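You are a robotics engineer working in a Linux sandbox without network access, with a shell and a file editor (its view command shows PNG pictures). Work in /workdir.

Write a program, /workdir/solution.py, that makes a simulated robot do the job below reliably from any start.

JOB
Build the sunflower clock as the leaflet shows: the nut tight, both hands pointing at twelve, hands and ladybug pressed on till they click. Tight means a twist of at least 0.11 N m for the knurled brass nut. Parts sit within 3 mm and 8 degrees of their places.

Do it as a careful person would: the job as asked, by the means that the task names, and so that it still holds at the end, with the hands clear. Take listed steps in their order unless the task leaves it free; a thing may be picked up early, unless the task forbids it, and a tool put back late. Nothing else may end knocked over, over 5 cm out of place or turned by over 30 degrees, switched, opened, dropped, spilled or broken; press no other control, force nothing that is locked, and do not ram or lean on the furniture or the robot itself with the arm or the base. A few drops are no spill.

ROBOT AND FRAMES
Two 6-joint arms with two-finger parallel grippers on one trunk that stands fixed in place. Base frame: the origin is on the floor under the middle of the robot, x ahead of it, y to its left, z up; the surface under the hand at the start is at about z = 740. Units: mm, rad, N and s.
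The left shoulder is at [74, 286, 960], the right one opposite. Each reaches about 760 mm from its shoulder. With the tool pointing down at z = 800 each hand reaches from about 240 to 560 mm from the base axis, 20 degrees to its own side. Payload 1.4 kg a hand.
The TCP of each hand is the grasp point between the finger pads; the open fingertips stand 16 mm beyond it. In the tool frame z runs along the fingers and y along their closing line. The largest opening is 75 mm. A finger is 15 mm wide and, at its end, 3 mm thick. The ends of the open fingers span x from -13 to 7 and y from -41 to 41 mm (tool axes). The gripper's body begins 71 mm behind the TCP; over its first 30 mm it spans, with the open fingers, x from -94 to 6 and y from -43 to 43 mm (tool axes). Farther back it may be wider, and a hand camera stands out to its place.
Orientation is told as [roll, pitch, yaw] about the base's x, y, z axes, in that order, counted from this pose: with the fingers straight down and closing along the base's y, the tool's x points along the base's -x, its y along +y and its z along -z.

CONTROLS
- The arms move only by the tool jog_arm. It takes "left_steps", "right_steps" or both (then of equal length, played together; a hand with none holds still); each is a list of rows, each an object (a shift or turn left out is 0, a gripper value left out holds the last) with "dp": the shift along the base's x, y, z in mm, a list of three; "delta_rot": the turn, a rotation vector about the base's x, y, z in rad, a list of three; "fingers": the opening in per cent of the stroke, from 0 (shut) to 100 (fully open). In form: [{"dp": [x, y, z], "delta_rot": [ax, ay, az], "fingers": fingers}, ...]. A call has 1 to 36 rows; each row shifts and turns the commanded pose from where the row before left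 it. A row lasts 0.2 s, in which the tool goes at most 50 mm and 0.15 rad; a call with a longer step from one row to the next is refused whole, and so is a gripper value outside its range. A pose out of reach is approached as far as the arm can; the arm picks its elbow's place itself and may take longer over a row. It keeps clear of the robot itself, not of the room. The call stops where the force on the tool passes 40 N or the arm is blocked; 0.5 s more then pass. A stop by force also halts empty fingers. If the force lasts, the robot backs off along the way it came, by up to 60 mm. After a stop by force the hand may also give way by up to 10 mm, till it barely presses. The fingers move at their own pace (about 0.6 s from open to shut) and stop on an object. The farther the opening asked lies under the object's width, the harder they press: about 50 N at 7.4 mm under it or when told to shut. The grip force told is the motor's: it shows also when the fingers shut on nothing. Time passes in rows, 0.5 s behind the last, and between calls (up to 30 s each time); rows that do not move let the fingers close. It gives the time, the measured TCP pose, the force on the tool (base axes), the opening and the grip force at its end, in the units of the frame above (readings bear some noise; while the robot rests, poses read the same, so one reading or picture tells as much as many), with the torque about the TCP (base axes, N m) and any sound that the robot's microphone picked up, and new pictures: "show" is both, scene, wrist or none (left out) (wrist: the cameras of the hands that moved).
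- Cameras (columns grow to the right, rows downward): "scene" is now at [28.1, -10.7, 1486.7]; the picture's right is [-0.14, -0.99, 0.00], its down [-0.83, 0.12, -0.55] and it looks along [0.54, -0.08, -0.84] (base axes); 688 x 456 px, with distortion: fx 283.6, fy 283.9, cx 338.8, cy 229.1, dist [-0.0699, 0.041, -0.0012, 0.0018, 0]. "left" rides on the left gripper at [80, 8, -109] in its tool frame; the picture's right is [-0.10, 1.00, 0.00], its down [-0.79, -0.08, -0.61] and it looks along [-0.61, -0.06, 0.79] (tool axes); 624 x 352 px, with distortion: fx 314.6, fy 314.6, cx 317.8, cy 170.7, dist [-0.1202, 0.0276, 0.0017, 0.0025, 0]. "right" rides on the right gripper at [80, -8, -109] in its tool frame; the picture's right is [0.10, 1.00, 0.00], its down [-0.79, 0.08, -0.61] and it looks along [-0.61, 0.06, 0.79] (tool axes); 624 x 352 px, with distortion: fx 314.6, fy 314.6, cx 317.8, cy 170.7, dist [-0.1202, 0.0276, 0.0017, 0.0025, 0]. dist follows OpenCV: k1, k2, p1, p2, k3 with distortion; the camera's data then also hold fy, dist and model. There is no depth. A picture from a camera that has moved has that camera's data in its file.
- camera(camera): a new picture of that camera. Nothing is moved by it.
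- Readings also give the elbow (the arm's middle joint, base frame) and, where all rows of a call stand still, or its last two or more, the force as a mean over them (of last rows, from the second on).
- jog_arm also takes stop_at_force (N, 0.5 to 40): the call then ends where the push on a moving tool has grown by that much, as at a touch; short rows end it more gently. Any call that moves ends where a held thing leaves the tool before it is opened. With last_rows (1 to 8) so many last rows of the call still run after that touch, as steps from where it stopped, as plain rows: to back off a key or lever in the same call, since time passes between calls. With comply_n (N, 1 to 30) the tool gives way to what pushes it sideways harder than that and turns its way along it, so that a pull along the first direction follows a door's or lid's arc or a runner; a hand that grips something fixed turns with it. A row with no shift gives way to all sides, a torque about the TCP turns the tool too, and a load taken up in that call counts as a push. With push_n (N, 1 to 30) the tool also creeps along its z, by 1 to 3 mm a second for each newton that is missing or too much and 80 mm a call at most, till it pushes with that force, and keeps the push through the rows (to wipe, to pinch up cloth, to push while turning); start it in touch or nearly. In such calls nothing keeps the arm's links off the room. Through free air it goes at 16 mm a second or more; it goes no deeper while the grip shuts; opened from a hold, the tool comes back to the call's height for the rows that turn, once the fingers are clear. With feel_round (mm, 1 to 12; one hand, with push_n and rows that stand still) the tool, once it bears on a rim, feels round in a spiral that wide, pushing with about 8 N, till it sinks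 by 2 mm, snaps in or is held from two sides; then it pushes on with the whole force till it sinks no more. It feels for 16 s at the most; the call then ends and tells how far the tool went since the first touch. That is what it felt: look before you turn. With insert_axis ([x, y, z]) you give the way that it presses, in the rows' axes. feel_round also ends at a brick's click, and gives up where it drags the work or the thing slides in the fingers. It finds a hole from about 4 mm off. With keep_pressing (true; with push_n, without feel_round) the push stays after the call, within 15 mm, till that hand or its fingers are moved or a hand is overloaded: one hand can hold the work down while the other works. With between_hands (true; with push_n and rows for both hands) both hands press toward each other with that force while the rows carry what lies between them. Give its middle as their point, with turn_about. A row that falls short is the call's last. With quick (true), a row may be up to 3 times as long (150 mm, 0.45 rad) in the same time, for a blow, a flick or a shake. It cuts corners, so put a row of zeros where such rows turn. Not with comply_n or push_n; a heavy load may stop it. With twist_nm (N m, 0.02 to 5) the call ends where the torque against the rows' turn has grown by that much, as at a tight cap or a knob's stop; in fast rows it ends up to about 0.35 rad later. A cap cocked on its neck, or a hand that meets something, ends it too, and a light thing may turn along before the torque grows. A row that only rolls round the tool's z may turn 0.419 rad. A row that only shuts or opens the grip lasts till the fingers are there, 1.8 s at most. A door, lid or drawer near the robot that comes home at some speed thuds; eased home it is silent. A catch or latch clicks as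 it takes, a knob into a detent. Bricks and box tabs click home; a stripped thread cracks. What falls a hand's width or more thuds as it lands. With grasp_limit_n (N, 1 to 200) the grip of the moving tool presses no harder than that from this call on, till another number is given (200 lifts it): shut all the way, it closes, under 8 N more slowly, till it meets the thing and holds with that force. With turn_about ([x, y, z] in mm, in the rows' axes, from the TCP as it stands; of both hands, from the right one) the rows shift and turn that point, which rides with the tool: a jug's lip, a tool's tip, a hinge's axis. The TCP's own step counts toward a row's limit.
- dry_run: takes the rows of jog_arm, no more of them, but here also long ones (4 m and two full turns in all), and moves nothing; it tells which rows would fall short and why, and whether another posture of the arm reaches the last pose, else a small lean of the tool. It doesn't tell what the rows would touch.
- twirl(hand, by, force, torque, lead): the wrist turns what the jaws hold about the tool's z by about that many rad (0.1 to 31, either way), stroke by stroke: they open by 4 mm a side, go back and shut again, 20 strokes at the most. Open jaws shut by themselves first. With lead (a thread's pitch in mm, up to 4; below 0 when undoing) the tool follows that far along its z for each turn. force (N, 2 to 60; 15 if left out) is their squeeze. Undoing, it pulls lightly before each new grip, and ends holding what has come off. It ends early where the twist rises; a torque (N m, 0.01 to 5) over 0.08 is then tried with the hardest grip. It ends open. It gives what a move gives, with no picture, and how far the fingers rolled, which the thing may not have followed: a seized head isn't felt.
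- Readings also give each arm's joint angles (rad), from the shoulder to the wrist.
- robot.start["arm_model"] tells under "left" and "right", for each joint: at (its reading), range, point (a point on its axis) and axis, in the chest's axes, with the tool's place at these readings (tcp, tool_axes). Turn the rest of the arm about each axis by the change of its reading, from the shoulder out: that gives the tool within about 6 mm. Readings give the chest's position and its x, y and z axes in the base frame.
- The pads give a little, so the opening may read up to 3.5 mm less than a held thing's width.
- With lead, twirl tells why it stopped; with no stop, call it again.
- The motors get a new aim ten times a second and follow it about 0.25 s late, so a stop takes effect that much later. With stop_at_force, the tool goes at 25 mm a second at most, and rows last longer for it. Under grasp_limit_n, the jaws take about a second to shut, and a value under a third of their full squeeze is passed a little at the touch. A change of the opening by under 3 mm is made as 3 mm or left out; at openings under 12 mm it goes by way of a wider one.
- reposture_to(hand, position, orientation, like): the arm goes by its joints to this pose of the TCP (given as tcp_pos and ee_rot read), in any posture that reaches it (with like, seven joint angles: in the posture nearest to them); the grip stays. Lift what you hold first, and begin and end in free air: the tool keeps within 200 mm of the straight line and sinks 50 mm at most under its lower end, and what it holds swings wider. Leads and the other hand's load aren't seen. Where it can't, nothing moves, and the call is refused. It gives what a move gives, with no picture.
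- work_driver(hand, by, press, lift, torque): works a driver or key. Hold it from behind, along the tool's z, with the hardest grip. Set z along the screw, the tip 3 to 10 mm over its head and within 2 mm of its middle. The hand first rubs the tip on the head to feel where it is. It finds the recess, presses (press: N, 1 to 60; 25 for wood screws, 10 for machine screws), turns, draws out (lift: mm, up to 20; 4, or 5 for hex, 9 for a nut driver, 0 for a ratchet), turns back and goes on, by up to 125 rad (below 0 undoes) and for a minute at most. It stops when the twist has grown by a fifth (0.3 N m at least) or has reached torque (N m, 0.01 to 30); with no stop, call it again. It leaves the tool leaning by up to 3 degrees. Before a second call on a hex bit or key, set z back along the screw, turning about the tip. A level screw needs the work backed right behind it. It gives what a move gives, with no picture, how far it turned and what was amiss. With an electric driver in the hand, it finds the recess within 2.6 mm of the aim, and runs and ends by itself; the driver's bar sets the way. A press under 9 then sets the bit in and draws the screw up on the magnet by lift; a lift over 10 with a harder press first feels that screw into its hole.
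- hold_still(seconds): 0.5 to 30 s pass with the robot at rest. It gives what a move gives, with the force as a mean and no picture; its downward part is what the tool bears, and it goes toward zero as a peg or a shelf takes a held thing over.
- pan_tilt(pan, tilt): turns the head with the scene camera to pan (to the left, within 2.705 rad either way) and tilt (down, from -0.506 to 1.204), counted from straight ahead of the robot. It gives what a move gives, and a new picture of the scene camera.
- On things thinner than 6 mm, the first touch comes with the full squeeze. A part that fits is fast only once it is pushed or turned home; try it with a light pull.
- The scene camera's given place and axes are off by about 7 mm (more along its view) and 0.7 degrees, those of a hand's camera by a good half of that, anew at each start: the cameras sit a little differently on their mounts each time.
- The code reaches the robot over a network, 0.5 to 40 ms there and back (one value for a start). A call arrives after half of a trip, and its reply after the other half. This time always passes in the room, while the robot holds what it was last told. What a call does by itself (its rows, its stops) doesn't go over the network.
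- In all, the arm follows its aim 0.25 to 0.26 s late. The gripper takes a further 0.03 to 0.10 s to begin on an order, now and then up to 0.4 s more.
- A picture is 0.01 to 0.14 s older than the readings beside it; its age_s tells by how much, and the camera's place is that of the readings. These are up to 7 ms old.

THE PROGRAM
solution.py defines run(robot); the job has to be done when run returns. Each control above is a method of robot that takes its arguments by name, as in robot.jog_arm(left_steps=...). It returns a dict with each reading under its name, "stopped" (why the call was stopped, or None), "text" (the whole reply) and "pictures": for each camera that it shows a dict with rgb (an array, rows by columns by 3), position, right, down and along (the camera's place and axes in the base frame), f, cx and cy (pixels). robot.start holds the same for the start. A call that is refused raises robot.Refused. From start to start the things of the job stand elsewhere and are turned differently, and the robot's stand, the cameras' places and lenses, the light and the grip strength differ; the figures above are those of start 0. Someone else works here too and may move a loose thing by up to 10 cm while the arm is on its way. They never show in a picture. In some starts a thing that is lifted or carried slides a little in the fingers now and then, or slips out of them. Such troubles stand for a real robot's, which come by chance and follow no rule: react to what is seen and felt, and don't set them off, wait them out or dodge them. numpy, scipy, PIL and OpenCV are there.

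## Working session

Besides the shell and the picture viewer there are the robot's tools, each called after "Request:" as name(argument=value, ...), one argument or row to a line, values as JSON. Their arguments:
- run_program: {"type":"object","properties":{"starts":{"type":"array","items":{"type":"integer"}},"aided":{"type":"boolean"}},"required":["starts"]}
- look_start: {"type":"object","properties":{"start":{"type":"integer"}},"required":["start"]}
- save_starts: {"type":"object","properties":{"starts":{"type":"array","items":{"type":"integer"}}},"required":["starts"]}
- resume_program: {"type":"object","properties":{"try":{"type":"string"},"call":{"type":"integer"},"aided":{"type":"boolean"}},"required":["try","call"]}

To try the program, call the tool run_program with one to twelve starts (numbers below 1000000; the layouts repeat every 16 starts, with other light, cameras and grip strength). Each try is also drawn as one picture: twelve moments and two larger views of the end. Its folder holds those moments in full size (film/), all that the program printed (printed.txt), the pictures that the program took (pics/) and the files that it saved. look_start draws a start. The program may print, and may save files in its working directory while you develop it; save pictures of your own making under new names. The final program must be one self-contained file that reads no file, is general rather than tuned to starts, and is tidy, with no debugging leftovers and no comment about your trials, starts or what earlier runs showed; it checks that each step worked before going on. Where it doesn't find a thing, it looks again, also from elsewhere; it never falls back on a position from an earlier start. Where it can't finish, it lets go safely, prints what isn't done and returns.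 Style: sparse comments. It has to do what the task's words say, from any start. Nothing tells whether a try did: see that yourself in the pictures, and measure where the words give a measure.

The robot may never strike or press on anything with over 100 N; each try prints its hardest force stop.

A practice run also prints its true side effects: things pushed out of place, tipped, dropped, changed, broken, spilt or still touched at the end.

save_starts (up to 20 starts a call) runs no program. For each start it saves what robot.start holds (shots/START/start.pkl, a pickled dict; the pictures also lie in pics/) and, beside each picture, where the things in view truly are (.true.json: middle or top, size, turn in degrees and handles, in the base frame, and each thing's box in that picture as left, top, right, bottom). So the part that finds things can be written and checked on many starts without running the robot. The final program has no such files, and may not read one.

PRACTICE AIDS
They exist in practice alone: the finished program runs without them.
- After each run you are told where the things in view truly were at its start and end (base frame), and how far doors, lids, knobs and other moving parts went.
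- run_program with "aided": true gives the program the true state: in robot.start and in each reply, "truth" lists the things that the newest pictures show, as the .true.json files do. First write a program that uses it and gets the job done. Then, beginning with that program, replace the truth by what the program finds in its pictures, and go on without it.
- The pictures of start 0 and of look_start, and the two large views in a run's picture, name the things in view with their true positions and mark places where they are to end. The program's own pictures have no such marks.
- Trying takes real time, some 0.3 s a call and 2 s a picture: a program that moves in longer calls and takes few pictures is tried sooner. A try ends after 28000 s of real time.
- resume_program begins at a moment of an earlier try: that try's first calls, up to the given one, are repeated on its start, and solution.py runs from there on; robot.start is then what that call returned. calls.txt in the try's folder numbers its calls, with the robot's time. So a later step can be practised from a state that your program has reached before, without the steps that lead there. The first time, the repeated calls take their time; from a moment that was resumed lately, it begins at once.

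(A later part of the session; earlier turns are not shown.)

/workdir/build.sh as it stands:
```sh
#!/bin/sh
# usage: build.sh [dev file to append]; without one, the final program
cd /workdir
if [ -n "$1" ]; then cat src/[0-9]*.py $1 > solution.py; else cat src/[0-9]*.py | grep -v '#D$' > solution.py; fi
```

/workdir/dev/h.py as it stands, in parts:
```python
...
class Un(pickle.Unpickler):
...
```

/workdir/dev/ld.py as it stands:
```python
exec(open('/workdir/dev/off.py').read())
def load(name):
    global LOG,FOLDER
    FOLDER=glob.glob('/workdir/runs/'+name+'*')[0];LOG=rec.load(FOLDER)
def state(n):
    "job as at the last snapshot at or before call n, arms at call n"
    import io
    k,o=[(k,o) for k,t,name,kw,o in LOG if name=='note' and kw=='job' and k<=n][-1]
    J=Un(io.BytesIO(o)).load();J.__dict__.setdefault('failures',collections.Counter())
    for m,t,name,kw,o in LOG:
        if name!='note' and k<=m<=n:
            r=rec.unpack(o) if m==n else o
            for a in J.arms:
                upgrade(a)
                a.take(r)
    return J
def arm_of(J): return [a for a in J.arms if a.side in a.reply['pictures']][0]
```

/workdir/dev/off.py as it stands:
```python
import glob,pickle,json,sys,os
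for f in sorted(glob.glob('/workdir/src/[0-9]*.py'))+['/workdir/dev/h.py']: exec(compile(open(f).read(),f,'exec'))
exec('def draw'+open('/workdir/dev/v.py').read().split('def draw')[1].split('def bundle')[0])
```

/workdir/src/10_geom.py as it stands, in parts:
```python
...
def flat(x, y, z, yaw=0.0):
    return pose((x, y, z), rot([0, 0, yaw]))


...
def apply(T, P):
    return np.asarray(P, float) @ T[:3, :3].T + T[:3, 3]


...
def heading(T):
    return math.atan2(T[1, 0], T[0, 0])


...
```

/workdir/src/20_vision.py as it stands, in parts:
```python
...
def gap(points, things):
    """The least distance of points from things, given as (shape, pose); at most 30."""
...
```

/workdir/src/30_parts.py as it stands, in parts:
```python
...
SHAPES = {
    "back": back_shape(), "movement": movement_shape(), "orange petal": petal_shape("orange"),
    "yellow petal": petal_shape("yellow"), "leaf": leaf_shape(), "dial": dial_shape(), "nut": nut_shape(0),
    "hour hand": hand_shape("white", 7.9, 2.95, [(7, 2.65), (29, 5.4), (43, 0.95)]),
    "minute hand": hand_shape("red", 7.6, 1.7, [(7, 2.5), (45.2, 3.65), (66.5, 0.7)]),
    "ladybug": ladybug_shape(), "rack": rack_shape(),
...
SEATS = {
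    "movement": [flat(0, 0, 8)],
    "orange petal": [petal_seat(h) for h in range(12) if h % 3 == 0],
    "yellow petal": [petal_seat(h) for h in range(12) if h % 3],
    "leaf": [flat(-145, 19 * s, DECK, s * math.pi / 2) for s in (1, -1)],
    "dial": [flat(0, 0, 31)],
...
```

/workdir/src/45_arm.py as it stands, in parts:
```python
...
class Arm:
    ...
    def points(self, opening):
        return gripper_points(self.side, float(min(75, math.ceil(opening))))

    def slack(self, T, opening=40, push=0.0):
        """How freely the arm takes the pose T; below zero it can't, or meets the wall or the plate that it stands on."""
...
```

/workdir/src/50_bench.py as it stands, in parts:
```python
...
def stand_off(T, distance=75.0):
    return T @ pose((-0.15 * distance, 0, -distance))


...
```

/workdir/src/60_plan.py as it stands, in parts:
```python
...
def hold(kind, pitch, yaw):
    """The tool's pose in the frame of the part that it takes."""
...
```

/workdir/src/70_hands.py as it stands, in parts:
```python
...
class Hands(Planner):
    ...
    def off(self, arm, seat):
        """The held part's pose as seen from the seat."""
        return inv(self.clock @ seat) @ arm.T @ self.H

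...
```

```bash
cd /workdir && sed -n 272,300p src/70_hands.py; cat src/45_arm.py src/40_kin.py
```

```text
            elif found.total > 45 and (found.share < 0.25 or not sits and found.share > 0.8):
                self.built, self.lost = rest, apply(self.clock @ seat, entry[0].middle)
                self.open[kind].append(seat)
                raise Trouble("a %s has left its seat" % kind)

    def tick_off(self, kind, seat, T):
        self.built.append((NUT_TOP if kind == "nut" else SHAPES[kind], seat if kind in ("movement", "dial") else T))
        self.open[kind] = [s for s in self.open[kind] if not np.array_equal(s, seat)]
        self.failures.clear()

    def install(self, arm, seat):
        kind = self.held.kind
        self.insert(arm, seat)
        self.lost, self.placed = apply(self.clock @ seat, SHAPES[kind].middle), kind
        self.let_go(arm)
        for _ in range(2):
            view = self.regard(arm, kind == "dial", [(SHAPES[kind], self.clock @ seat)])
            if (T := self.seated(view, kind, seat)) is not None:
                self.tick_off(kind, seat, T)
                return self.inspect(view) if kind in BRINKS else None
            arm.line(raised(arm.T, 30), show=True)
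        raise Trouble("the %s isn't in its seat" % kind)

    def slide(self, way, goal):
        """Slides the clock over the table by its movement."""
        arm, pitch, yaw = way
        G, planned = SEATS["movement"][0] @ hold("movement", pitch, yaw), self.clock
        self.travel(arm, stand_off(planned @ G), 68, show=True)
        self.regard(arm, far=True)


LEVER = np.array([420.0, 420.0, 300.0, 240.0, 170.0, 60.0])
WRIST = np.array([0, 0, 0, 1, 1, 1])


class Trouble(Exception):
    """A step went wrong and has to be begun anew."""


def tool_pose(reply, side):
    return pose(reply[side + "_tcp_pos"], Rotation.from_euler("xyz", reply[side + "_ee_rot"]).as_matrix() @ DOWN)


def stance(p, yaw, pitch=0.0):
    return pose(p, about(2, yaw) @ about(1, pitch) @ DOWN)


class Arm:
    """q is what the motors read, and aim is the pose that they are taken to be heading for.

    Other poses are true ones: they allow for an offset of each joint and a shift of the whole arm."""

    def __init__(self, robot, side):
        self.robot, self.side = robot, side
        self.chain = Chain(robot.start["arm_model"][side], np.array(robot.start["chest position"]))
        self.aim, self.doubt = tool_pose(robot.start, side), 0.5
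        self.offset, self.shift, self.wear = np.zeros(6), np.zeros(3), np.ones(6)
        self.play, self.lag, self.pushing, self.heard = 0.003, 0.0, 0.0, ""
        self.parked, self.calibrated, self.wall = False, False, 500.0
        self.q = self.chain.ik(tool_pose(robot.start, side))
        self.take(robot.start)
        self.mount = self.find_mount(robot.start["pictures"][side])

    def find_mount(self, pic):
        view = View(pic)
        given = inv(view.T) @ tool_pose(self.reply, self.side)
        hand = [(gripper(self.side, round(self.width, 1)), HERE)]
        found = fit(view, hand, given, [6, 4, 6, 0.005, 0.005, 0.005], reaches=(30, 25, 15, 10, 8, 5, 3, 2))
        return inv(found.T if found.good(0.4, 60) else given)

    def take(self, reply):
        q = self.chain.ik(pose(self.shift) @ tool_pose(reply, self.side))
        self.lag = float(np.clip(self.lag + (q[0] - self.q[0]) / self.play, -1, 1))
        self.reply, self.q, self.width = reply, q, reply[self.side + "_width"]
        self.heard += str(reply.get("heard", ""))

    def likely_shift(self, offset):
        """The shift that goes with these offsets, since the tool's place is read rightly at the arm's rest pose."""
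        rest = self.chain.ik(stance(self.chain.base + [320, 0, 940], 0))
        return (self.chain.fk(rest) - self.chain.fk(rest + offset))[:3, 3]

    def correct(self, offset, shift):
        self.chain.base, self.aim = self.chain.base + shift - self.shift, pose(shift - self.shift) @ self.aim
        self.offset, self.shift = offset, shift

    @property
    def joints(self):
        return self.q + self.offset - np.eye(6)[0] * self.play * self.lag

    @property
    def T(self):
        return self.chain.fk(self.joints)

    def friction(self, q):
        """By how much each joint trails its aim; the shoulder does so the more, the farther the arm reaches."""
        reach = norm((self.chain.fk(q)[:3, 3] - self.chain.base)[:2])
        return np.array([4.5, 0.031 * reach, 6.0, 3.5, 4.0, 3.5]) * 1e-3 * self.wear

    def bearing(self, p):
        return math.atan2(p[1] - self.chain.base[1], p[0] - self.chain.base[0])

    def points(self, opening):
        return gripper_points(self.side, float(min(75, math.ceil(opening))))

    def slack(self, T, opening=40, push=0.0):
        """How freely the arm takes the pose T; below zero it can't, or meets the wall or the plate that it stands on."""
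        q = self.chain.ik(T) - self.offset
        slack = self.chain.slack(q)
        if slack > 0 and T[0, 3] < 345:
            aim = self.chain.fk(q + self.chain.flex(q, -UP * push) if push else q)
            P = np.vstack([apply(U, self.points(opening)) for U in (T, pose(-self.shift) @ aim)])
            if ((P[:, 0] < 168) & (P[:, 2] < 854) & (np.abs(P[:, 1]) < 490)).any():
                return -1.0
        if slack > 0 and T[1, 3] > self.wall - 330:
            wrist = apply(T, [[-45, 0, -140], [-45, 0, -250]])
            if max(apply(T, self.points(opening))[:, 1].max() + 25, wrist[:, 1].max() + 75) > self.wall:
                return -1.0
        return slack

    def view(self):
        view = View(self.reply["pictures"][self.side], self.T @ self.mount)
        view.hand = [(gripper(self.side, round(self.width, 1)), inv(self.mount))]
        return view

    def jog(self, rows, show=False, **options):
        self.parked = False
        try:
            self.take(self.robot.jog_arm(**{self.side + "_steps": rows}, show="wrist" if show else "none", **options))
        except self.robot.Refused as refusal:
            raise Trouble("a move was refused: %s" % refusal) from None
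        why = self.reply["stopped"] or next((key for key in self.reply if "out of reach" in key), None)
        if why:
            self.aim, self.doubt, self.pushing = self.chain.fk(self.q), 1.0, 0.0
        return why

    def grip(self, opening, show=False):
        self.jog([{"fingers": min(100.0, opening / 0.75)}] + [{}] * show, show)

    def follow(self, path, opening=None, show=False, free=True, push=0.0, **options):
        """Runs through true joint angles, a row each, leading every joint by its friction and the push down.

        Gives why it was stopped; in free air a stop is trouble."""
        q0, steps = self.q, np.diff(np.vstack([self.joints, path]), axis=0)
        rows, way, lag, pushes = [], np.zeros(6), self.lag, np.broadcast_to(push, len(path))
        total, aim = np.abs(steps.sum(0)) * LEVER, self.aim
        for k, goal in enumerate(path):
            ahead = steps[k:k + 3].sum(0)
            way = np.where((np.abs(ahead) * LEVER > 0.3) | ((way == 0) & (total > 0.15)), np.sign(ahead), way)
            lag = way[0] or lag
            wanted = goal - self.offset + np.eye(6)[0] * self.play * lag
            lead = way * self.friction(goal) + (self.chain.flex(goal, -UP * pushes[k]) if pushes[k] else 0)
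            T = self.chain.fk(np.clip(wanted + lead, self.chain.low, self.chain.high))
            n = math.ceil(max(norm(T[:3, 3] - aim[:3, 3]) / (49 if free else 10), norm(rotvec(T[:3, :3] @ aim[:3, :3].T)) / 0.148, 1))
            for left in range(n, 0, -1):
                dp = ((T[:3, 3] - aim[:3, 3]) / left).round(1)
                turn = (rotvec(T[:3, :3] @ aim[:3, :3].T) / left).round(4)
                aim = pose(aim[:3, 3] + dp, rot(turn) @ aim[:3, :3])
                rows.append({"dp": dp.tolist(), "delta_rot": turn.tolist()})
        if opening is not None:
            rows[0]["fingers"] = min(100.0, opening / 0.75)
        rows += [{}] * show
        for k in range(0, len(rows), 36):
            why = self.jog(rows[k:k + 36], show and k + 36 >= len(rows), **options)
            if why and free:
                raise Trouble("the %s arm was stopped: %s" % (self.side, why))
            if why:
                return why
        self.aim, self.pushing = aim, pushes[-1]
        if free:
            lead, friction = self.chain.ik(aim) - self.q, self.friction(self.q)
            moved = (self.q - q0) * way > 0.003
            error = lead - np.where(moved, way * friction, np.clip(lead, -friction, friction))
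            self.aim = self.chain.fk(self.q + lead - error * self.doubt)
            if self.doubt < 1:
                self.wear = np.clip(self.wear + 0.1 * np.clip(error * way / friction, -0.7, 0.7), 0.5, 1.8)
            self.doubt = 1.0 if self.doubt == 1 and not moved[:4].all() else 0.5
        return None

    def straight(self, A, B, step=25.0):
        shift, turn = B[:3, 3] - A[:3, 3], rotvec(B[:3, :3] @ A[:3, :3].T)
        n = math.ceil(max(norm(shift) / step, norm(turn) / 0.1, 250 * abs(self.chain.ik(B) - self.chain.ik(A))[2] / step))
        return [self.chain.ik(pose(A[:3, 3] + shift * s, rot(turn * s) @ A[:3, :3])) for s in np.arange(1, n + 1) / max(n, 1)]

    def arc(self, A, B):
        """From A to B by way of the joints, without sinking under the straight line or swinging out to the wall."""
        a, b = self.chain.ik(A), self.chain.ik(B)
        n = math.ceil(max(np.abs(b - a).max() / 0.135, abs(b[0] - a[0] - b[5] + a[5]) / 0.135,
                          (np.abs(b - a) * LEVER)[[0, 2]].max() / 42, norm(B[:3, 3] - A[:3, 3]) / 42, 1))
        path = []
        for s in np.arange(1, n + 1) / n:
            q = a + (b - a) * s
            P = self.chain.fk(q)
            P[2, 3] = A[2, 3] + (B[2, 3] - A[2, 3]) * s
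            P[1, 3] = min(P[1, 3], max(A[1, 3], B[1, 3], self.wall - 200))
            level = self.chain.ik(P)
            path.append(level if self.chain.slack(level - self.offset) > 0 else q)
        return path

    def glide(self, path, **options):
        """Follows a path and eases into its end."""
        path = [self.joints] + path
        return self.follow(path[1:-1] + [0.3 * path[max(-2, -len(path))] + 0.7 * path[-1], path[-1]], **options)

    def line(self, T, step=25.0, **options):
        return self.glide(self.straight(self.T, T, step), **options)

    def trimmed(self, H, goal):
        """Joints that bring what is held at H to the goal's place and heading, with the turret and elbow at rest."""
        def miss(q):
            E = inv(goal) @ self.chain.fk(q) @ H
            return np.r_[E[:3, 3], heading(E)]

        q, moves = self.joints, np.eye(6)[[1, 3, 4, 5]]
        for _ in range(3):
            J = np.array([miss(q + 1e-4 * d) - miss(q) for d in moves]).T / 1e-4
            q = q - np.linalg.solve(J, miss(q)) @ moves
        return q

    def aim_at(self, H, goal, within):
        """Sets the wrist so that the shoulder alone will lower what is held at H to the goal; gives that last turn."""
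        for _ in range(5):
            error = self.trimmed(H, goal) - self.joints
            reach = np.abs(error * WRIST * LEVER)
            if reach.max() < within:
                break
            self.follow([self.joints + error * (reach > within / 2)])
        return max(0.0, (self.trimmed(H, goal) - self.joints)[1])

    def bear(self, T, force, rows=4, **options):
        """Stays at the pose T, in touch, and changes the push down."""
        pushes = np.r_[np.linspace(self.pushing, force, rows + 1)[1:], force]
        return self.follow([self.chain.ik(T)] * len(pushes), free=False, push=pushes, **options)


# ---------------------------------------------------------------- the arms

JOINTS = [0, 1, 3, 4, 5, 6]
STIFFNESS = np.array([80.0, 80.0, 80.0, 10.0, 10.0, 10.0])


def about(axis, a):
    c, s = math.cos(a), math.sin(a)
    return np.array([[[1, 0, 0], [0, c, -s], [0, s, c]], [[c, 0, s], [0, 1, 0], [-s, 0, c]],
                     [[c, -s, 0], [s, c, 0], [0, 0, 1]]][axis])


class Chain:
    """Kinematics in closed form: a turret, three parallel pitch joints, a yaw joint and a roll joint."""

    def __init__(self, model, chest):
        # The left arm counts its turret, yaw and roll the other way round.
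        sign, middle = np.array([1, 0, 0, 0, 1, 1]) * (model["axis"][0][2] - 1) + 1, np.eye(6)[4] * math.pi / 2
        q, *stops = (np.c_[model["at"], model["range"]][JOINTS].T - middle) * sign + middle
        self.low, self.high = np.sort(stops, axis=0)
        P, roll = np.array(model["point"])[JOINTS] + chest, unit(np.array(model["axis"][-1]))
        self.base = P[0] * [1, 1, 0]
        wrist = P[5] + roll * (roll @ (P[4] - P[5]))
        plane = (np.vstack([P[1:4], wrist]) - self.base) @ about(2, q[0])
        spots = plane[:, 2] + 1j * plane[:, 0]
        self.shoulder = spots[0]
        self.links = np.diff(spots) * np.exp(-1j * np.cumsum(q[1:4]))
        self.tool = np.eye(4)
        axes = Rotation.from_matrix(np.array(model["tool_axes"]).T).as_matrix()
        self.tool = inv(self.fk(q)) @ pose(np.array(model["tcp"]) + chest, axes)
        self.flange = inv(self.tool)

    def fk(self, q):
        w = self.shoulder + self.links @ np.exp(1j * np.cumsum(q[1:4]))
        turret = about(2, q[0])
        R = turret @ about(1, q[1] + q[2] + q[3]) @ about(0, q[4] - math.pi / 2) @ about(2, q[5])
        return pose(self.base + turret @ [w.imag, 0, w.real], R) @ self.tool

    def ik(self, T):
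        """The joints for T; beyond reach, those of the stretched arm."""
        W = T @ self.flange
        x, y, z = W[:3, 3] - self.base
        turret = math.atan2(y, x)
        R = about(2, -turret) @ W[:3, :3]
        pitch = math.atan2(R[0, 2], R[2, 2]) % (2 * math.pi)
        upper, fore, hand = self.links
        d = z + 1j * math.hypot(x, y) - self.shoulder - hand * cmath.exp(1j * pitch)
        cosine = (abs(d) ** 2 - abs(upper) ** 2 - abs(fore) ** 2) / (2 * abs(upper) * abs(fore))
        elbow = math.acos(min(1.0, max(-1.0, cosine))) - cmath.phase(fore / upper)
        lift = cmath.phase(d / (upper + fore * cmath.exp(1j * elbow)))
        yaw = math.pi / 2 - math.asin(min(1.0, max(-1.0, R[1, 2])))
        return np.array([turret, lift, elbow, pitch - lift - elbow, yaw, math.atan2(R[1, 0], R[1, 1])])

    def flex(self, q, force):
        """How far the motors' aim must lead for the tool to push with this force."""
        p = self.fk(q)[:3, 3]
        return np.array([(self.fk(q + d)[:3, 3] - p) @ force for d in np.eye(6) * 1e-3]) / STIFFNESS

    def slack(self, q):
        """How far q is from the joints' stops and from the stretched arm."""
        return min((q - self.low).min(), (self.high - q).min(), (q[2] - 0.45) / 3)
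```

```bash
cd /workdir && cat src/50_bench.py src/30_parts.py
```

```text
# ---------------------------------------------------------------- what lies where

BENCH = (190, 800, -740, 700)
TURNS = {"movement": ANY[::3], "orange petal": ENDS, "yellow petal": ENDS, "leaf": ENDS, "rack": ENDS}


class Thing:
    def __init__(self, kind, T, racked=False):
        self.kind, self.T, self.racked = kind, T, racked

    @property
    def shape(self):
        return SHAPES[self.kind]

    @property
    def middle(self):
        return apply(self.T, self.shape.middle)

    @property
    def perched(self):
        """Whether it lies on or against something; the dial's stand counts as table."""
        return self.T[2, 3] > TABLE + 5 + DIAL_STAND * (self.kind == "dial") or lean(self.T) > 0.1

    def floors(self):
        return (TABLE + DIAL_STAND, TABLE) if self.kind == "dial" else (TABLE,)


def stand_off(T, distance=75.0):
    return T @ pose((-0.15 * distance, 0, -distance))


class Bench:
    """The table as far as it is known, and the moves that serve to know it."""

    def __init__(self, robot):
        self.robot = robot
        self.arms = [Arm(robot, "right"), Arm(robot, "left")]
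        self.clock = self.rack = self.held = self.H = self.lost = None
        self.working, self.threaded = self.arms[0], False
        self.built = [(SHAPES["back"], HERE)]
        self.open = {kind: list(seats) for kind, seats in SEATS.items()}
        self.loose, self.doubted, self.fixtures, self.ground = [], [], {}, None
        self.skew, self.failures = np.zeros(3), collections.Counter()

    def obstacles(self, without=None):
        things = [(s, self.clock @ T) for s, T in self.built] if self.clock is not None else []
        things += [(SHAPES["rack"], self.rack)] if self.rack is not None else []
        return things + list(self.fixtures.items()) + [(t.shape, t.T) for t in self.loose if t is not without]

    def travel(self, arm, T, opening=None, show=False):
        """To the pose T, as low as clears everything."""
        for other in self.arms:
            if other is not arm:
                self.park(other)
        self.working = arm
        self.cross(arm, T, opening, show)

    def cross(self, arm, T, opening=None, show=False):
        points = arm.points(max(arm.width, opening or 0))
        if self.held and arm is self.working:
            points = np.vstack([points, apply(self.H, self.held.shape.points[::3])])
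        A, things = arm.T, self.obstacles(self.held)

        def clear(q):
            U = arm.chain.fk(q)
            P = apply(U, points)
            return P[:, 2].min() > TABLE + 18 and arm.slack(U, arm.width) > -1 and gap(P, things) > 11

        for z in np.r_[np.arange(min(A[2, 3], T[2, 3]), 900, 10), 900]:
            a, b = raised(A, max(0, z - A[2, 3])), raised(T, max(0, z - T[2, 3]))
            over = [arm.chain.ik(a)] + arm.arc(a, b)
            if all(clear(p + (q - p) * s) for p, q in zip(over, over[1:]) for s in (0, 0.33, 0.67)):
                break
        rise = arm.straight(A, a, 30)
        if rise and opening is not None:
            arm.follow(rise)
            rise = []
        arm.glide(rise + over[1:] + arm.straight(b, T, 30), opening=opening, show=show)

    def park(self, arm):
        if not arm.parked:
            turn = -1.25 if arm.side == "right" else math.asin(min(0.85, (arm.wall - 150 - arm.chain.base[1]) / 240))
            self.cross(arm, stance(arm.chain.base + [240 * math.cos(turn), 240 * math.sin(turn), 960], min(turn, 0.3)))
            arm.parked = True

    def on_rack(self):
        return [(SHAPES["rack"], HERE)] + [(t.shape, ON_RACK[t.kind]) for t in self.loose if t.racked]

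    def set_rack(self, T):
        self.rack = T
        for thing in self.loose:
            if thing.racked:
                thing.T = T @ ON_RACK[thing.kind]

    def is_built(self, kind, T):
        middle = apply(inv(self.clock) @ T, SHAPES[kind].middle)
        return any(s is SHAPES[kind] and norm((apply(U, s.middle) - middle)[:2]) < 25 for s, U in self.built)

    def missing(self, kind):
        at_hand = [t.kind for t in self.loose + [self.held] if t] + ["nut"] * self.threaded
        return max(0, len(self.open[kind]) - at_hand.count(kind))

    def is_new(self, thing):
        others = [t for t in self.loose if t.kind == thing.kind or not (t.perched or thing.perched)]
        return not self.is_built(thing.kind, thing.T) and all(norm(t.middle - thing.middle) > 20 for t in others)

    def survey(self):
        """Finds the clock and the loose parts from above, with the arms out of the way."""
        for arm in self.arms:
            self.park(arm)
        if self.ground is None:
            self.loose = [Thing(kind, HERE, True) for kind in ON_RACK]
            edge = find_left_edge(View(self.robot.pan_tilt(pan=0.45, tilt=1.05)["pictures"]["scene"]))
            log("edge", edge)  #D
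            if edge is not None:
                left = self.arms[1]
                left.wall, left.parked = edge + 55, False
                self.park(left)
        self.loose = [t for t in self.loose if t.kind in ON_RACK or t.perched]
        clock = rack = None
        for pan, tilt in ((0, 1.05), (-0.45, 1.05), (0.45, 1.05), (0, 0.85)):
            view = View(self.robot.pan_tilt(pan=pan, tilt=tilt)["pictures"]["scene"])
            view.T[:3, 3] += self.skew
            for T in spot(view, self.built, TABLE, BENCH, least=0.45):
                if self.clock is not None and norm((self.clock - T)[:2, 3]) < 15:
                    view.T[:2, 3] += (self.clock - T)[:2, 3]
                    T = self.clock if abs(heading(inv(T) @ self.clock)) < 0.1 else levelled(T, TABLE)
                self.clock = clock = T if clock is None else clock
            if clock is None:
                continue
            for T in spot(view, self.on_rack(), TABLE, BENCH, least=0.6) if rack is None else ():
                rack = T
                self.set_rack(T)
            if LEAFLET not in self.fixtures and (foot := find_leaflet(view)) is not None:
                self.fixtures[LEAFLET] = foot
            for kind in filter(self.missing, SEATS):
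                z = TABLE + DIAL_STAND * (kind == "dial")
                for T in spot(view, [(SHAPES[kind], HERE)], z, BENCH, len(self.open[kind]) + 2, least=0.6):
                    thing = Thing(kind, T)
                    doubts = sum(t.kind == kind and norm(t.middle - thing.middle) < 20 for t in self.doubted)
                    free = gap(apply(raised(T, 6), thing.shape.points), self.obstacles()[:1]) > 0
                    if self.missing(kind) and self.is_new(thing) and free and doubts < 2:
                        self.loose.append(thing)
            if self.rack is not None and not any(map(self.missing, SEATS)):
                break
        if clock is None or self.rack is None:
            raise Trouble("the %s is not to be seen" % ("clock's back" if clock is None else "rack"))
        if self.ground is None:
            self.ground = np.vstack([apply(T, s.corners)[:, :2] for s, T in self.obstacles() if s is not LEAFLET])
            self.arms[1].wall = max(self.arms[1].wall, self.ground[:, 1].max() + 125)
            self.fixtures.update({STAND: levelled(t.T, TABLE) for t in self.loose if t.kind == "dial"})
        log("survey", [(k, self.missing(k)) for k in SEATS if self.missing(k)], [(t.kind[:3], t.T[:2, 3].round()) for t in self.loose])  #D

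    def eyeing(self, arm, target, yaw, pitch, distance):
        """The tool's pose that has target in the clear part of its picture."""
        T = stance((0, 0, 0), arm.bearing(target) + yaw, pitch)
        T[:3, 3] = target - T[:3, :3] @ (np.array([-0.49, 0, 0.87]) * distance + arm.mount[:3, 3])
        return T

    def vantage(self, arm, site, yaws):
        """A pose that looks at the site as steeply as the arm can, from the first of these sides that serves; or None."""
        poses = (self.eyeing(arm, site, yaw, pitch, distance)
                 for pitch, distance in ((0.25, 240), (0, 260), (-0.3, 280), (-0.6, 340), (-0.85, 420)) for yaw in yaws)
        return next((T for T in poses if arm.slack(T, 75) > 0.02 and T[2, 3] > 835), None)

    def explain(self, arm, seen, start, doubt, split):
        """The arm's errors and the clock's poses that best explain the views, if it was moved before the view split."""
        sigma = np.r_[0.012, 0.005, 0.018, 0.05, 0.05, 0.05, 2, 2, 2, doubt, 60, 60, 0.3]

        def unpack(x):
            before = levelled(start, TABLE) @ flat(x[9], x[10], 0, x[11])
            return x[:6], arm.likely_shift(x[:6]) + x[6:9], before, before @ flat(x[12], x[13], 0, x[14])

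        def misfit(x):
            offset, shift, *clocks = unpack(x)
            each = [untwist(inv(clocks[n >= split]) @ pose(shift - arm.shift) @ arm.chain.fk(q + offset) @ T)
                    for n, (q, T) in enumerate(seen)]
            return np.r_[(np.array(each) / [1.5, 1.5, 0.8, 0.004, 0.004, 0.004]).ravel(), x / sigma]

        best = least_squares(misfit, np.zeros(15), x_scale=sigma)
        return 2 * best.cost + 25 * (split < len(seen)), unpack(best.x)

    def calibrate(self, arm):
        """Learns how far the arm is off its readings, from several views of the clock."""
        first = not any(a.calibrated for a in self.arms)
        start, seen, doubt = self.clock, [], (10, 10, 0.1) if first else (2, 2, 0.01)
        grid = list(itertools.product((0, 0.45, -0.45, 0.7, -0.7, 0.9, -0.9), (0.1, -0.2, -0.4, -0.55, -0.7), range(255, 450, 45)))
        for wish in ((0.9 * SIDE[arm.side], -0.2, 255), (0, -0.55, 255), (0, 0.1, 255), (-0.9 * SIDE[arm.side], -0.2, 255)):
            grid.sort(key=lambda view: norm(np.subtract(view, wish) / [1, 0.8, 250]))
            poses = ((view, self.eyeing(arm, levelled(self.clock, TABLE)[:3, 3], *view)) for view in grid)
            chosen, T = next(((view, T) for view, T in poses if arm.slack(T, 75) > 0.02 and T[2, 3] > 835), (None, None))
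            if T is None:
                break
            grid = [view for view in grid if view[:2] != chosen[:2]]
            self.travel(arm, T, show=True)
            view = arm.view()
            found = self.clock_in(view, [20, 20, 20, 0.1, 0.1, 0.1], (30, 20, 14, 10, 8, 5, 3, 2, 2))
            if found is not None:
                seen.append((arm.joints - arm.offset, arm.mount @ inv(view.T) @ found))
                options = [self.explain(arm, seen, start, doubt, split) for split in range(len(seen) + 1)]
                cost, (offset, shift, before, self.clock) = min(options, key=lambda option: option[0])
                arm.correct(offset, shift)
                log(" cal", np.array([c for c, _ in options]), offset * 1e3, shift, (before - start)[:2, 3], (self.clock - before)[:2, 3])  #D
        if len(seen) < 2 or cost > 150:
            arm.correct(np.zeros(6), np.zeros(3))
            raise Trouble("the %s hand's camera doesn't find the clock" % arm.side)
        arm.calibrated = True
        if first:
            self.skew = (before - start)[:3, 3] * [1, 1, 0]
            for T in [t.T for t in self.loose] + list(self.fixtures.values()) + [self.rack]:
                T[:3, 3] += self.skew

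    def clock_in(self, view, sigma, reaches, others=()):
        found = refine(view, self.built, self.clock, sigma, others, reaches)
        moved = inv(self.clock) @ found.T
        if not found.good(0.5, 40) or norm(moved[:2, 3]) > 20 or abs(heading(moved)) > 0.25:
            for T in spot(view, self.built, TABLE, around(self.clock, 130), least=0.4):
                for U in (flat(*T[:3, 3], heading(self.clock)), T):
                    again = refine(view, self.built, U, np.maximum(sigma, [8, 8, 3, 0, 0, 0.1]), others, (20, 14, 8, 5, 3, 2, 2))
                    found = again if again.share > found.share + 0.02 else found
        log("   clock %.2f %d" % (found.share, found.count), untwist(inv(self.clock) @ found.T) * DEG)  #D
        if self.held and self.held.kind == "dial" and not found.good(0.3, 30) and found.total < 70:
            return self.clock
        return found.T if found.good(0.3, 30) else None

    def pin_down(self, view, thing, T, turns=(0,), reaches=(10, 7, 5, 3, 2, 2), sigma=None, pivot=HERE, shape=None):
        """The best fit of a thing near the pose T; sigma is the doubt about a pivot on the thing."""
        mid, others = pose(thing.shape.middle), [(s, U) for s, U in self.obstacles(thing) if norm((U - T)[:2, 3]) < 220]
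        if sigma is None:
            firm = thing.kind in SNAPS or thing.kind == "nut"
            askew = lean(T) > 0.06 or thing.kind == "dial" and T[2, 3] < TABLE + 18
            sigma = [4, 4, 3, 0.1, 0.1, 0.15] if askew else [6, 6, 0.3 if firm else 2, 0.01, 0.01, 0.2]
        parts = [(shape or thing.shape, inv(pivot))]
        fits = [refine(view, parts, T @ mid @ flat(0, 0, 0, a) @ inv(mid) @ pivot, sigma, others, reaches) for a in turns]
        found = max(fits, key=lambda f: f.share + 0.03 * (f is fits[0]))
        found.T = found.T @ inv(pivot)
        if thing.kind == "dial":
            found.T, lead = dial_heading(view, found.T)
            found.share *= lead > 0.04
            log("   dial lead %.2f" % lead)  #D
        log("   %s %s %d" % (thing.kind, " ".join("%.2f" % f.share for f in fits), found.count), untwist(inv(T) @ found.T) * DEG)  #D
        return found

    def rescan_rack(self, view):
        mid = pose(SHAPES["rack"].middle)
        for T in spot(view, self.on_rack(), TABLE, around(self.rack, 130), least=0.4):
            fits = [refine(view, self.on_rack(), T @ mid @ flat(0, 0, 0, a) @ inv(mid), [6, 6, 2, 0.01, 0.01, 0.2],
                           reaches=(14, 10, 7, 5, 3, 2, 2)) for a in ENDS]
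            found = max(fits, key=lambda f: f.share)
            log("   rack %.2f %.2f z %.1f" % (fits[0].share, fits[1].share, found.T[2, 3]), untwist(inv(self.rack) @ found.T) * DEG)  #D
            if found.good(0.4, 60):
                self.set_rack(found.T)

    def rescan(self, view, target):
        """Brings the target and the things near it up to date."""
        if target.racked:
            self.rescan_rack(view)
        box, guesses = around(pose(target.middle), 115), [target.T]
        for kind in SEATS:
            mine = [t for t in self.loose if t.kind == kind and not t.perched and norm(t.middle - target.middle) < 200]
            for z in mine[0].floors() if mine and (kind != "dial" or target in mine) else ():
                poses = spot(view, [(SHAPES[kind], HERE)], z, box, len(mine) + 1, least=0.35 if kind == "dial" else 0.55)
                poses = [T for T in poses if not self.is_built(kind, T)]
                cost = np.array([[norm(apply(T, t.shape.middle) - t.middle) for T in poses] for t in mine])
                for i, j in zip(*linear_sum_assignment(np.sqrt(cost))):
                    if mine[i] is target and cost[i, j] < 150:
                        guesses.append(poses[j])
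                    elif cost[i, j] < 25:
                        found = self.pin_down(view, mine[i], poses[j], TURNS.get(kind, (0,)))
                        mine[i].T = found.T if found.good(0.45, 12) else mine[i].T
        turns, seen = TURNS.get(target.kind, (0,)), Fit(None)
        for T in guesses + [None]:
            if seen.share < 0.8 and (T is not None or seen.count):
                found = self.pin_down(view, target, seen.T if T is None else T, turns)
                seen = found if found.good(seen.share + 0.02, 12) else seen
        if not seen.good(0.45, 12):
            self.lose(target, "the %s isn't where it was")
        target.T = seen.T

    def lose(self, thing, why):
        self.loose = [t for t in self.loose if t is not thing]
        self.doubted.append(thing)
        self.lost = thing.middle
        raise Trouble(why % thing.kind)


# ---------------------------------------------------------------- the kit
# Each part's origin is on its underside, under its hole; x points to twelve or to its tip.

DECK, PEG_TOP, PEG_RING, BUG_PIN = 16.0, 27.0, 68.0, -172.0
RAIL, DIAL_STAND = 18.0, 24.0


def mirrored(half):
    half = np.array(half, float)
    return np.vstack([half * [1, -1], half[::-1]])


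def keyed(half, cut):
    return np.array([[-half, -half], [half, -half], [half, half - cut], [half - cut, half], [-half, half]])


def rod(radius, z0, z1, bevel=0.0, x=0.0, n=16):
    return prism(circle(radius, n, (x, 0)), z0, z1, bevel)


def back_shape():
    boards = [circle(86.2, 48), rect(-183.4, -80, -10.4, 10.4), rect(-155.4, -134.6, -29.3, 29.3)]
    pegs = [turned(rect(-7, 7, -3, 3) + [PEG_RING, 0], k * math.pi / 6) for k in range(12)]
    pegs += [rect(-4.1, 4.1, -4.1, 4.1) + [-145, y] for y in (19, -19)]
    return Shape([("green", prism(b, 0, DECK, 0.4)) for b in boards]
                 + [("wood", prism(p, DECK, PEG_TOP, 0.9)) for p in pegs]
                 + [("pin", rod(2.6, DECK, 37, 0.6, 44, 10)), ("pin", rod(3, DECK, 23.5, 0.6, BUG_PIN, 12))])


def movement_shape():
    return Shape([("black", prism(keyed(28.2, 14.1), 0, 22, 1)), ("pin", rod(5.05, 22, 46.9, 0.8)),
                  ("white", rod(3.2, 46.9, 56.4, 0.4)), ("pin", rod(1.7, 56.4, 64.6, 0.6, n=10))])


def petal_shape(colour):
    half = [(-11.9, 7.9), (5, 11.8), (16.7, 15.6), (26.4, 16.5), (37.1, 13.4), (47.5, 7), (54.4, 1.6)]
    return Shape([(colour, prism(mirrored(half), 0, 13.8, 1.8))],
                 [(colour, ring(rect(-7.25, 7.25, -3.2, 3.2), 13.8), "hole")])


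def leaf_shape():
    half = [(-10.1, 8), (3.9, 11.5), (17.7, 17), (28, 18.1), (39.7, 14.5), (50.9, 7.5), (58.2, 1.7)]
    return Shape([("leaf", prism(mirrored(half), 0, 14, 1.8))],
                 [("leaf", ring(rect(-4.35, 4.35, -4.35, 4.35), 14), "hole")])


def dial_shape():
    return Shape([("brown", rod(78.2, 0, 5, 0.5, n=48)), ("brown", rod(20.5, 5, 14.7, n=24))],
                 [("brown", ring(circle(5.5, 16), 14.7), "hole")])


def nut_shape(foot):
    return Shape([("brass", rod(12.85, foot, 8.5, 0.5, n=24))], [("brass", ring(circle(5.1, 16), 8.5), "hole")], 1.2)


def hand_shape(colour, hub, hole, blade):
    return Shape([(colour, rod(hub, 0, 8.5, n=24)), (colour, prism(mirrored(blade), 0, 1.5))],
                 [(colour, ring(circle(hole, 12), 8.5), "hole")], 1.2)


def ladybug_shape():
    dome = [ring(circle(10.6 * math.cos(a)), 7.8 + 8.6 * math.sin(a)) for a in (0, 0.35, 0.7, 1.05, 1.35)]
    head = [ring(circle(4.4 * math.cos(a), 12, (9.8, 0)), 5 + 4.4 * math.sin(a)) for a in (-1.2, -0.6, 0, 0.6, 1.2)]
    return Shape([("red", [ring(circle(10.6), 0)] + dome), ("black", head)], step=1.2)


def rack_shape():
    rails = [prism(rect(x - 2.7, x + 2.7, -58.5, 58.5), 7.7, RAIL) for x in (0, 33.3)]
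    return Shape([("wood", p) for p in [prism(rect(-19.5, 78.3, -60.7, 60.7), 0, 7.7)] + rails])


SHAPES = {
    "back": back_shape(), "movement": movement_shape(), "orange petal": petal_shape("orange"),
    "yellow petal": petal_shape("yellow"), "leaf": leaf_shape(), "dial": dial_shape(), "nut": nut_shape(0),
    "hour hand": hand_shape("white", 7.9, 2.95, [(7, 2.65), (29, 5.4), (43, 0.95)]),
    "minute hand": hand_shape("red", 7.6, 1.7, [(7, 2.5), (45.2, 3.65), (66.5, 0.7)]),
    "ladybug": ladybug_shape(), "rack": rack_shape(),
}
# On the dial the nut's side mirrors the brown, and only its top shows.
NUT_TOP = nut_shape(7.7)
STAND = Shape([("wood", rod(58, 0, 5)), ("wood", rod(36, 5, DIAL_STAND))])
LEAFLET = Shape([("white", [ring(rect(0, 220, -215, 215), 0), ring(rect(110, 115, -215, 215), 280)])], step=100)
ON_RACK = {"nut": flat(0, -44, RAIL), "hour hand": flat(0, 0, RAIL), "minute hand": flat(0, 42, RAIL)}


def petal_seat(hour):
    return flat(0, 0, 0, -hour * math.pi / 6) @ flat(PEG_RING, 0, DECK)


# The leaflet's steps: each kind with its seats on the back.
SEATS = {
    "movement": [flat(0, 0, 8)],
    "orange petal": [petal_seat(h) for h in range(12) if h % 3 == 0],
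    "yellow petal": [petal_seat(h) for h in range(12) if h % 3],
    "leaf": [flat(-145, 19 * s, DECK, s * math.pi / 2) for s in (1, -1)],
    "dial": [flat(0, 0, 31)],
    "nut": [flat(0, 0, 46.8)],
    "hour hand": [flat(0, 0, 56.6)],
    "minute hand": [flat(0, 0, 65.8)],
    "ladybug": [flat(BUG_PIN, 0, DECK)],
}

KINDS = {NUT_TOP: "nut", **{shape: kind for kind, shape in SHAPES.items()}}


def seat_of(shape, T):
    return min(SEATS[KINDS[shape]], key=lambda seat: norm((seat - T)[:3, 3]))


# Heights at which a part that is off its mark comes to stand on its way down.
LEDGES = {
    "movement": [DECK], "orange petal": [PEG_TOP], "yellow petal": [PEG_TOP], "leaf": [PEG_TOP],
    "dial": [72.6, 64.4, 54.9, 37], "nut": [72.6, 64.4], "hour hand": [72.6, 64.4], "minute hand": [72.6],
    "ladybug": [23.5],
}
TIGHTEST = {"dial": 54.9, "nut": 64.4}
THREAD_START, TIGHT = 53.9, 0.11
SNAPS = ("hour hand", "minute hand", "ladybug")

ENDS, SIDES = (0, math.pi), (math.pi / 2, -math.pi / 2)
ANY = tuple(k * math.pi / 6 for k in range(12))
ALONG = tuple(a + b for a in ENDS for b in (0, 0.55, -0.55))


def holds(yaws, x, z, width):
    """For each heading to take a part by: where the fingertips go (along x, above the underside) and its width there."""
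    return dict.fromkeys(yaws, (x, z, width))


PETAL_HOLDS = {**holds(ENDS, 25, 2.5, 33), **holds(SIDES, 21.25, 2.5, 66.3)}
HOLDS = {
    "movement": holds(ANY[::3], 0, 10.5, 56.4), "orange petal": PETAL_HOLDS, "yellow petal": PETAL_HOLDS,
    "leaf": {**holds(ENDS, 26, 2.5, 36), **holds(SIDES, 24.05, 2.5, 68.3)}, "dial": holds(ANY, 0, 7, 41.5),
    "nut": holds(ANY, 0, 2.5, 25.7), "hour hand": holds(ALONG, 0, 2, 15.8), "minute hand": holds(ALONG, 0, 2, 15.5),
    "ladybug": holds(ALONG, 0, 3.5, 21),
}
# Petals and leaves droop over the board's edge, this far from their holes.
BRINKS = {"orange petal": 18.0, "yellow petal": 18.0, "leaf": 10.0}
```

```bash
cd /workdir && cat dev/t54.py; cat dev/rp.py; cat dev/lg.sh; ls runs | tail -8
```

```text
exec(open('/workdir/dev/off.py').read())
for k in map(int,sys.argv[1:]):
    import io
    J=Un(io.BytesIO(open('/workdir/dev/snap%d.pkl'%k,'rb').read())).load();J.held=None;J.failures=collections.Counter()
    if os.environ.get('SEED'):
        g=np.random.default_rng(int(os.environ['SEED'])*100+k);d=g.normal(0,4,2)
        for t in J.loose:
            if not t.racked: t.T[:2,3]+=d+g.normal(0,1,2)
        J.clock[:2,3]+=d
        for a in J.arms: a.offset=g.normal(0,[.012,.003,.012,.045,.04,.04]);a.correct(a.offset,a.likely_shift(a.offset))
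    line=['%d L%d r=%.0f h=%.0f:'%(k,k%16,norm((J.clock[:3,3]-J.arms[0].chain.base)[:2]),heading(J.clock)*57.3)];t0=time.time()
    for a in J.arms: a.calibrated=True
    rad=lambda t:min(norm((t.middle-a.chain.base)[:2]) for a in J.arms)
    def use(way,up):
        J.working=way[0]
        for a in J.arms: a.parked=a is not way[0]
        line.append((way[0].side[0].upper() if up else way[0].side[0])+("%.0f"%(-100*way[1]) if way[1] else ''))
    def take(t,way): J.held=t;J.way=way;J.loose.remove(t);t.racked=False;return True
    def put_down(arm,T): use(J.way,0);J.held.T=T;J.loose.append(J.held);J.held=None
    def install(arm,seat,*a):
        use(J.way,1);kind=J.held.kind
        if kind!='nut': J.built.append((J.held.shape,seat));J.open[kind]=[s for s in J.open[kind] if s is not seat]
        J.held=None
    def draw(t,arm,shift): line.append('DRAG(%.0f,%.0f)'%(rad(t),norm(shift)));t.T=pose(shift)@t.T
    def slide(way,goal): line.append('SLIDE(%.0f,%.0f,%.0f)'%(*(goal-J.clock)[:2,3],wrap(heading(goal)-heading(J.clock))*57.3));J.clock=goal
    J.take,J.put_down,J.install,J.insert,J.slide=take,put_down,install,install,slide;J.let_go=J.travel=J.regard=J.inspect=lambda *a,**k:0;J.ready=lambda a:True
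    J.screw=lambda arm,p:line.append('screw(%s %.2f %.1f)'%(arm.side[0],p,np.ptp(J.stroke(arm,p,J.clock))))
    for kind in SEATS:
        line.append('|')
        for it in range(40):
            if not J.open[kind]: break
            try: J.advance(kind)
            except Trouble as e: line.append('FAIL(%s)'%e);J.open[kind]=[];break
    print(' '.join(line),'%.0fs'%(time.time()-t0),flush=True)
# replay of a recorded run: replay(name, upto) -> job
exec(open('/workdir/dev/ld.py').read())
class Stub:
    class Refused(Exception): pass
    def __init__(s,L,upto):
        s.L=[(n,name,kw,o) for n,t,name,kw,o in L if name!='note'];s.start=rec.unpack(s.L[0][3]);s.n=0;s.upto=upto;s.off=0;s.last=s.start
    def __getattr__(s,name):
        def call(**kw):
            if s.n>=s.upto or s.n+1>=len(s.L): raise Halt()
            s.n+=1;n,nm,k,o=s.L[s.n]
            if nm!=name or ('show' in kw and kw['show']!=k['show']) or set(kw)!=set(k): print('DIVERGED at',n);raise Halt()
            s.last=rec.unpack(o);return s.last
        return call
def replay(name,upto=9999):
    global STUB,JOB
    load(name);STUB=Stub(LOG,upto);JOB=Job(STUB)
    try: JOB.work()
    except (Halt,Trouble) as e: pass
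    return JOB
def true_clock(tr):
    b=[x for x in tr if 'back' in x['name']]
    return flat(b[0]['centre'][0],b[0]['centre'][1],740,math.radians(b[0]['yaw'])+math.pi/2)@flat(48.5,0,0) if b else None
#!/bin/sh
# lg.sh folder first last [pattern]
awk -v a=${2:-0} -v b=${3:-9999} '{n=substr($1,2)+0} n>=a&&n<=b' /workdir/runs/$1*/log.txt | grep -E "${4:-.}" | cut -c1-${W:-170} | sed 's/  */ /g'
039_start58
039_start59
039_start60
039_start61
039_start62
039_start63
040_start66
040_start68
```

```bash
cd /workdir && ./build.sh dev/h.py && cat dev/off.py | head -20 && (python dev/t54.py 48 49 50 51 52 53 54 55 & python dev/t54.py 56 57 58 59 60 61 62 63; wait)
```

```text
import glob,pickle,json,sys,os
for f in sorted(glob.glob('/workdir/src/[0-9]*.py'))+['/workdir/dev/h.py']: exec(compile(open(f).read(),f,'exec'))
exec('def draw'+open('/workdir/dev/v.py').read().split('def draw')[1].split('def bundle')[0])
48 L0 r=409 h=1: | R | R r20 R l R l R20 | R R R20 R20 R35 L35 l20 R20 l63 R20 | R R | R-25 | R screw(r 0.00 4.1) | R | R | R 15s
56 L8 r=519 h=1: | R | L-13 l R L50 r r-13 SLIDE(-60,-80,-52) r92 R | L35 L35 R50 r63 R20 l35 l l50 r63 R20 R-13 R35 l50 R35 | R R | R63 | R screw(r 0.00 4.1) | R | R | R 30s
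49 L1 r=385 h=0: | R | R R20 R20 r63 R | R R R L35 L35 l R l R l50 R20 | R R | r-13 R | R screw(r 0.00 4.2) | R | R | r R 17s
57 L9 r=509 h=162: | R20 | SLIDE(-80,-60,-23) R L20 l R l20 R20 | L L20 L20 l R l35 R l50 R l92 R20 l92 R20 | R R35 | r75 R | R screw(r 0.00 4.1) | R | R | R50 13s
50 L2 r=453 h=0: | R | R20 L20 L20 l50 R35 | R R R35 L20 L L35 l R20 R63 | R R | R35 | R screw(r 0.00 4.2) | R | R | R 13s
51 L3 r=399 h=1: | R | R R20 R35 l35 R | R20 R20 R35 L35 l R r63 R l R l50 R20 | R R | R-13 | R screw(r 0.00 4.1) | R | R | R 12s
58 L10 r=487 h=0: | r63 R | R L35 L35 SLIDE(-60,-40,-23) r75 R20 | L20 L20 L-13 l l20 R R l20 R l R20 l75 R20 | R R | r50 R | R screw(r 0.00 4.2) | R | R | R-25 19s
52 L4 r=447 h=2: | R | R R35 L L | L L L L L-13 L35 L50 r35 L50 | R R | R | R screw(r 0.00 4.1) | R | R | R-25 15s
59 L11 r=529 h=-0: | R | R r SLIDE(-80,-100,-52) R35 l20 R l63 R | R20 R35 l50 l35 R R l20 l35 R R20 l35 R l92 R20 | R R | R35 | R screw(r 0.00 4.1) | R | R | r63 R 19s
53 L5 r=484 h=0: | R | R L L SLIDE(-40,-60,-23) R50 | L L L L35 L35 l R R35 l50 R | R R | R | R screw(r 0.00 4.1) | R | R | r63 L 15s
60 L12 r=522 h=85: | R35 | R L L20 r SLIDE(-60,-100,0) l63 R20 | R R20 L20 L20 l R l R l R l-25 R20 | R R20 | R | R screw(r 0.00 4.1) | R | R | R 21s
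54 L6 r=439 h=-10: | r35 R | R20 L-13 L35 r l75 R | R35 L20 L l R r75 R l R35 l75 R20 l75 R35 | R R | r50 R | R screw(r 0.00 4.1) | R | R | R 17s
61 L13 r=442 h=-1: | R | R-13 L35 l R20 l35 R | R20 L35 L l R r63 R20 l R20 l63 R l50 R35 | R R | R | R screw(r 0.00 4.1) | R | R | R 13s
55 L7 r=440 h=-16: | R | R20 l R l R20 l R20 | L20 L35 l35 l20 R R R63 l75 R l50 R l92 R35 | R R | R | R screw(r 0.00 4.2) | R | R | r50 R 17s
62 L14 r=467 h=-1: | R | R R R35 l63 R35 | R R L35 L35 l R R50 r63 R35 l R35 | R R | r50 R | R screw(r 0.00 4.1) | R20 | R20 | R-13 14s
63 L15 r=506 h=1: | R35 | R l63 R SLIDE(-60,0,-52) l-25 R35 l85 R35 | R R-13 L35 L35 l R r75 R20 l l35 R35 R35 | R R20 | r92 R | R screw(r 0.00 4.1) | R | R | R 17s
```

```bash
cd /workdir && cat > dev/t55.py <<'E'
exec(open('/workdir/dev/off.py').read())
import io
J=Un(io.BytesIO(open('/workdir/dev/snap52.pkl','rb').read())).load();J.held=None;J.failures=collections.Counter()
arm=J.arms[0];seat=SEATS['ladybug'][0]
print(J.clock[:3,3],heading(J.clock))
for h in (0,-0.4):
  for x in (231,241,251,261,271,281,291):
    C=flat(0,0,740,h);C[:2,3]=np.array([x,J.clock[1,3]])-apply(C,seat[:3,3])[:2]
    things=[(s,C@T) for s,T in J.built+[(SHAPES['leaf'],T) for T in SEATS['leaf']]]
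    out=[]
    for pitch in (0,0.13,0.19,0.25):
      for yaw in (0,0.55,-0.55,0.3,-0.3):
        U=C@seat@hold('ladybug',pitch,yaw)
        room=min(gap(apply(V,arm.points(29)),things) for V in (U,stand_off(U,20)))
        f=max([p for p in range(0,45,3) if arm.slack(U,37,p)>0.012],default=-1)
        if room>0.5: out.append('%.2f/%.2f:%d(%.1f)'%(pitch,yaw,f,room))
    print(h,x,' '.join(out))
E
python dev/t55.py
```

```text
[424.8 -44.3 740. ] 0.04351735694736507Traceback (most recent call last):
  File "/workdir/dev/t55.py", line 13, in <module>
    U=C@seat@hold('ladybug',pitch,yaw)
             ~~~~^^^^^^^^^^^^^^^^^^^^^
  File "/workdir/src/60_plan.py", line 13, in hold
    x, z, _ = HOLDS[kind][yaw]
              ~~~~~~~~~~~^^^^^
KeyError: 0.3
```

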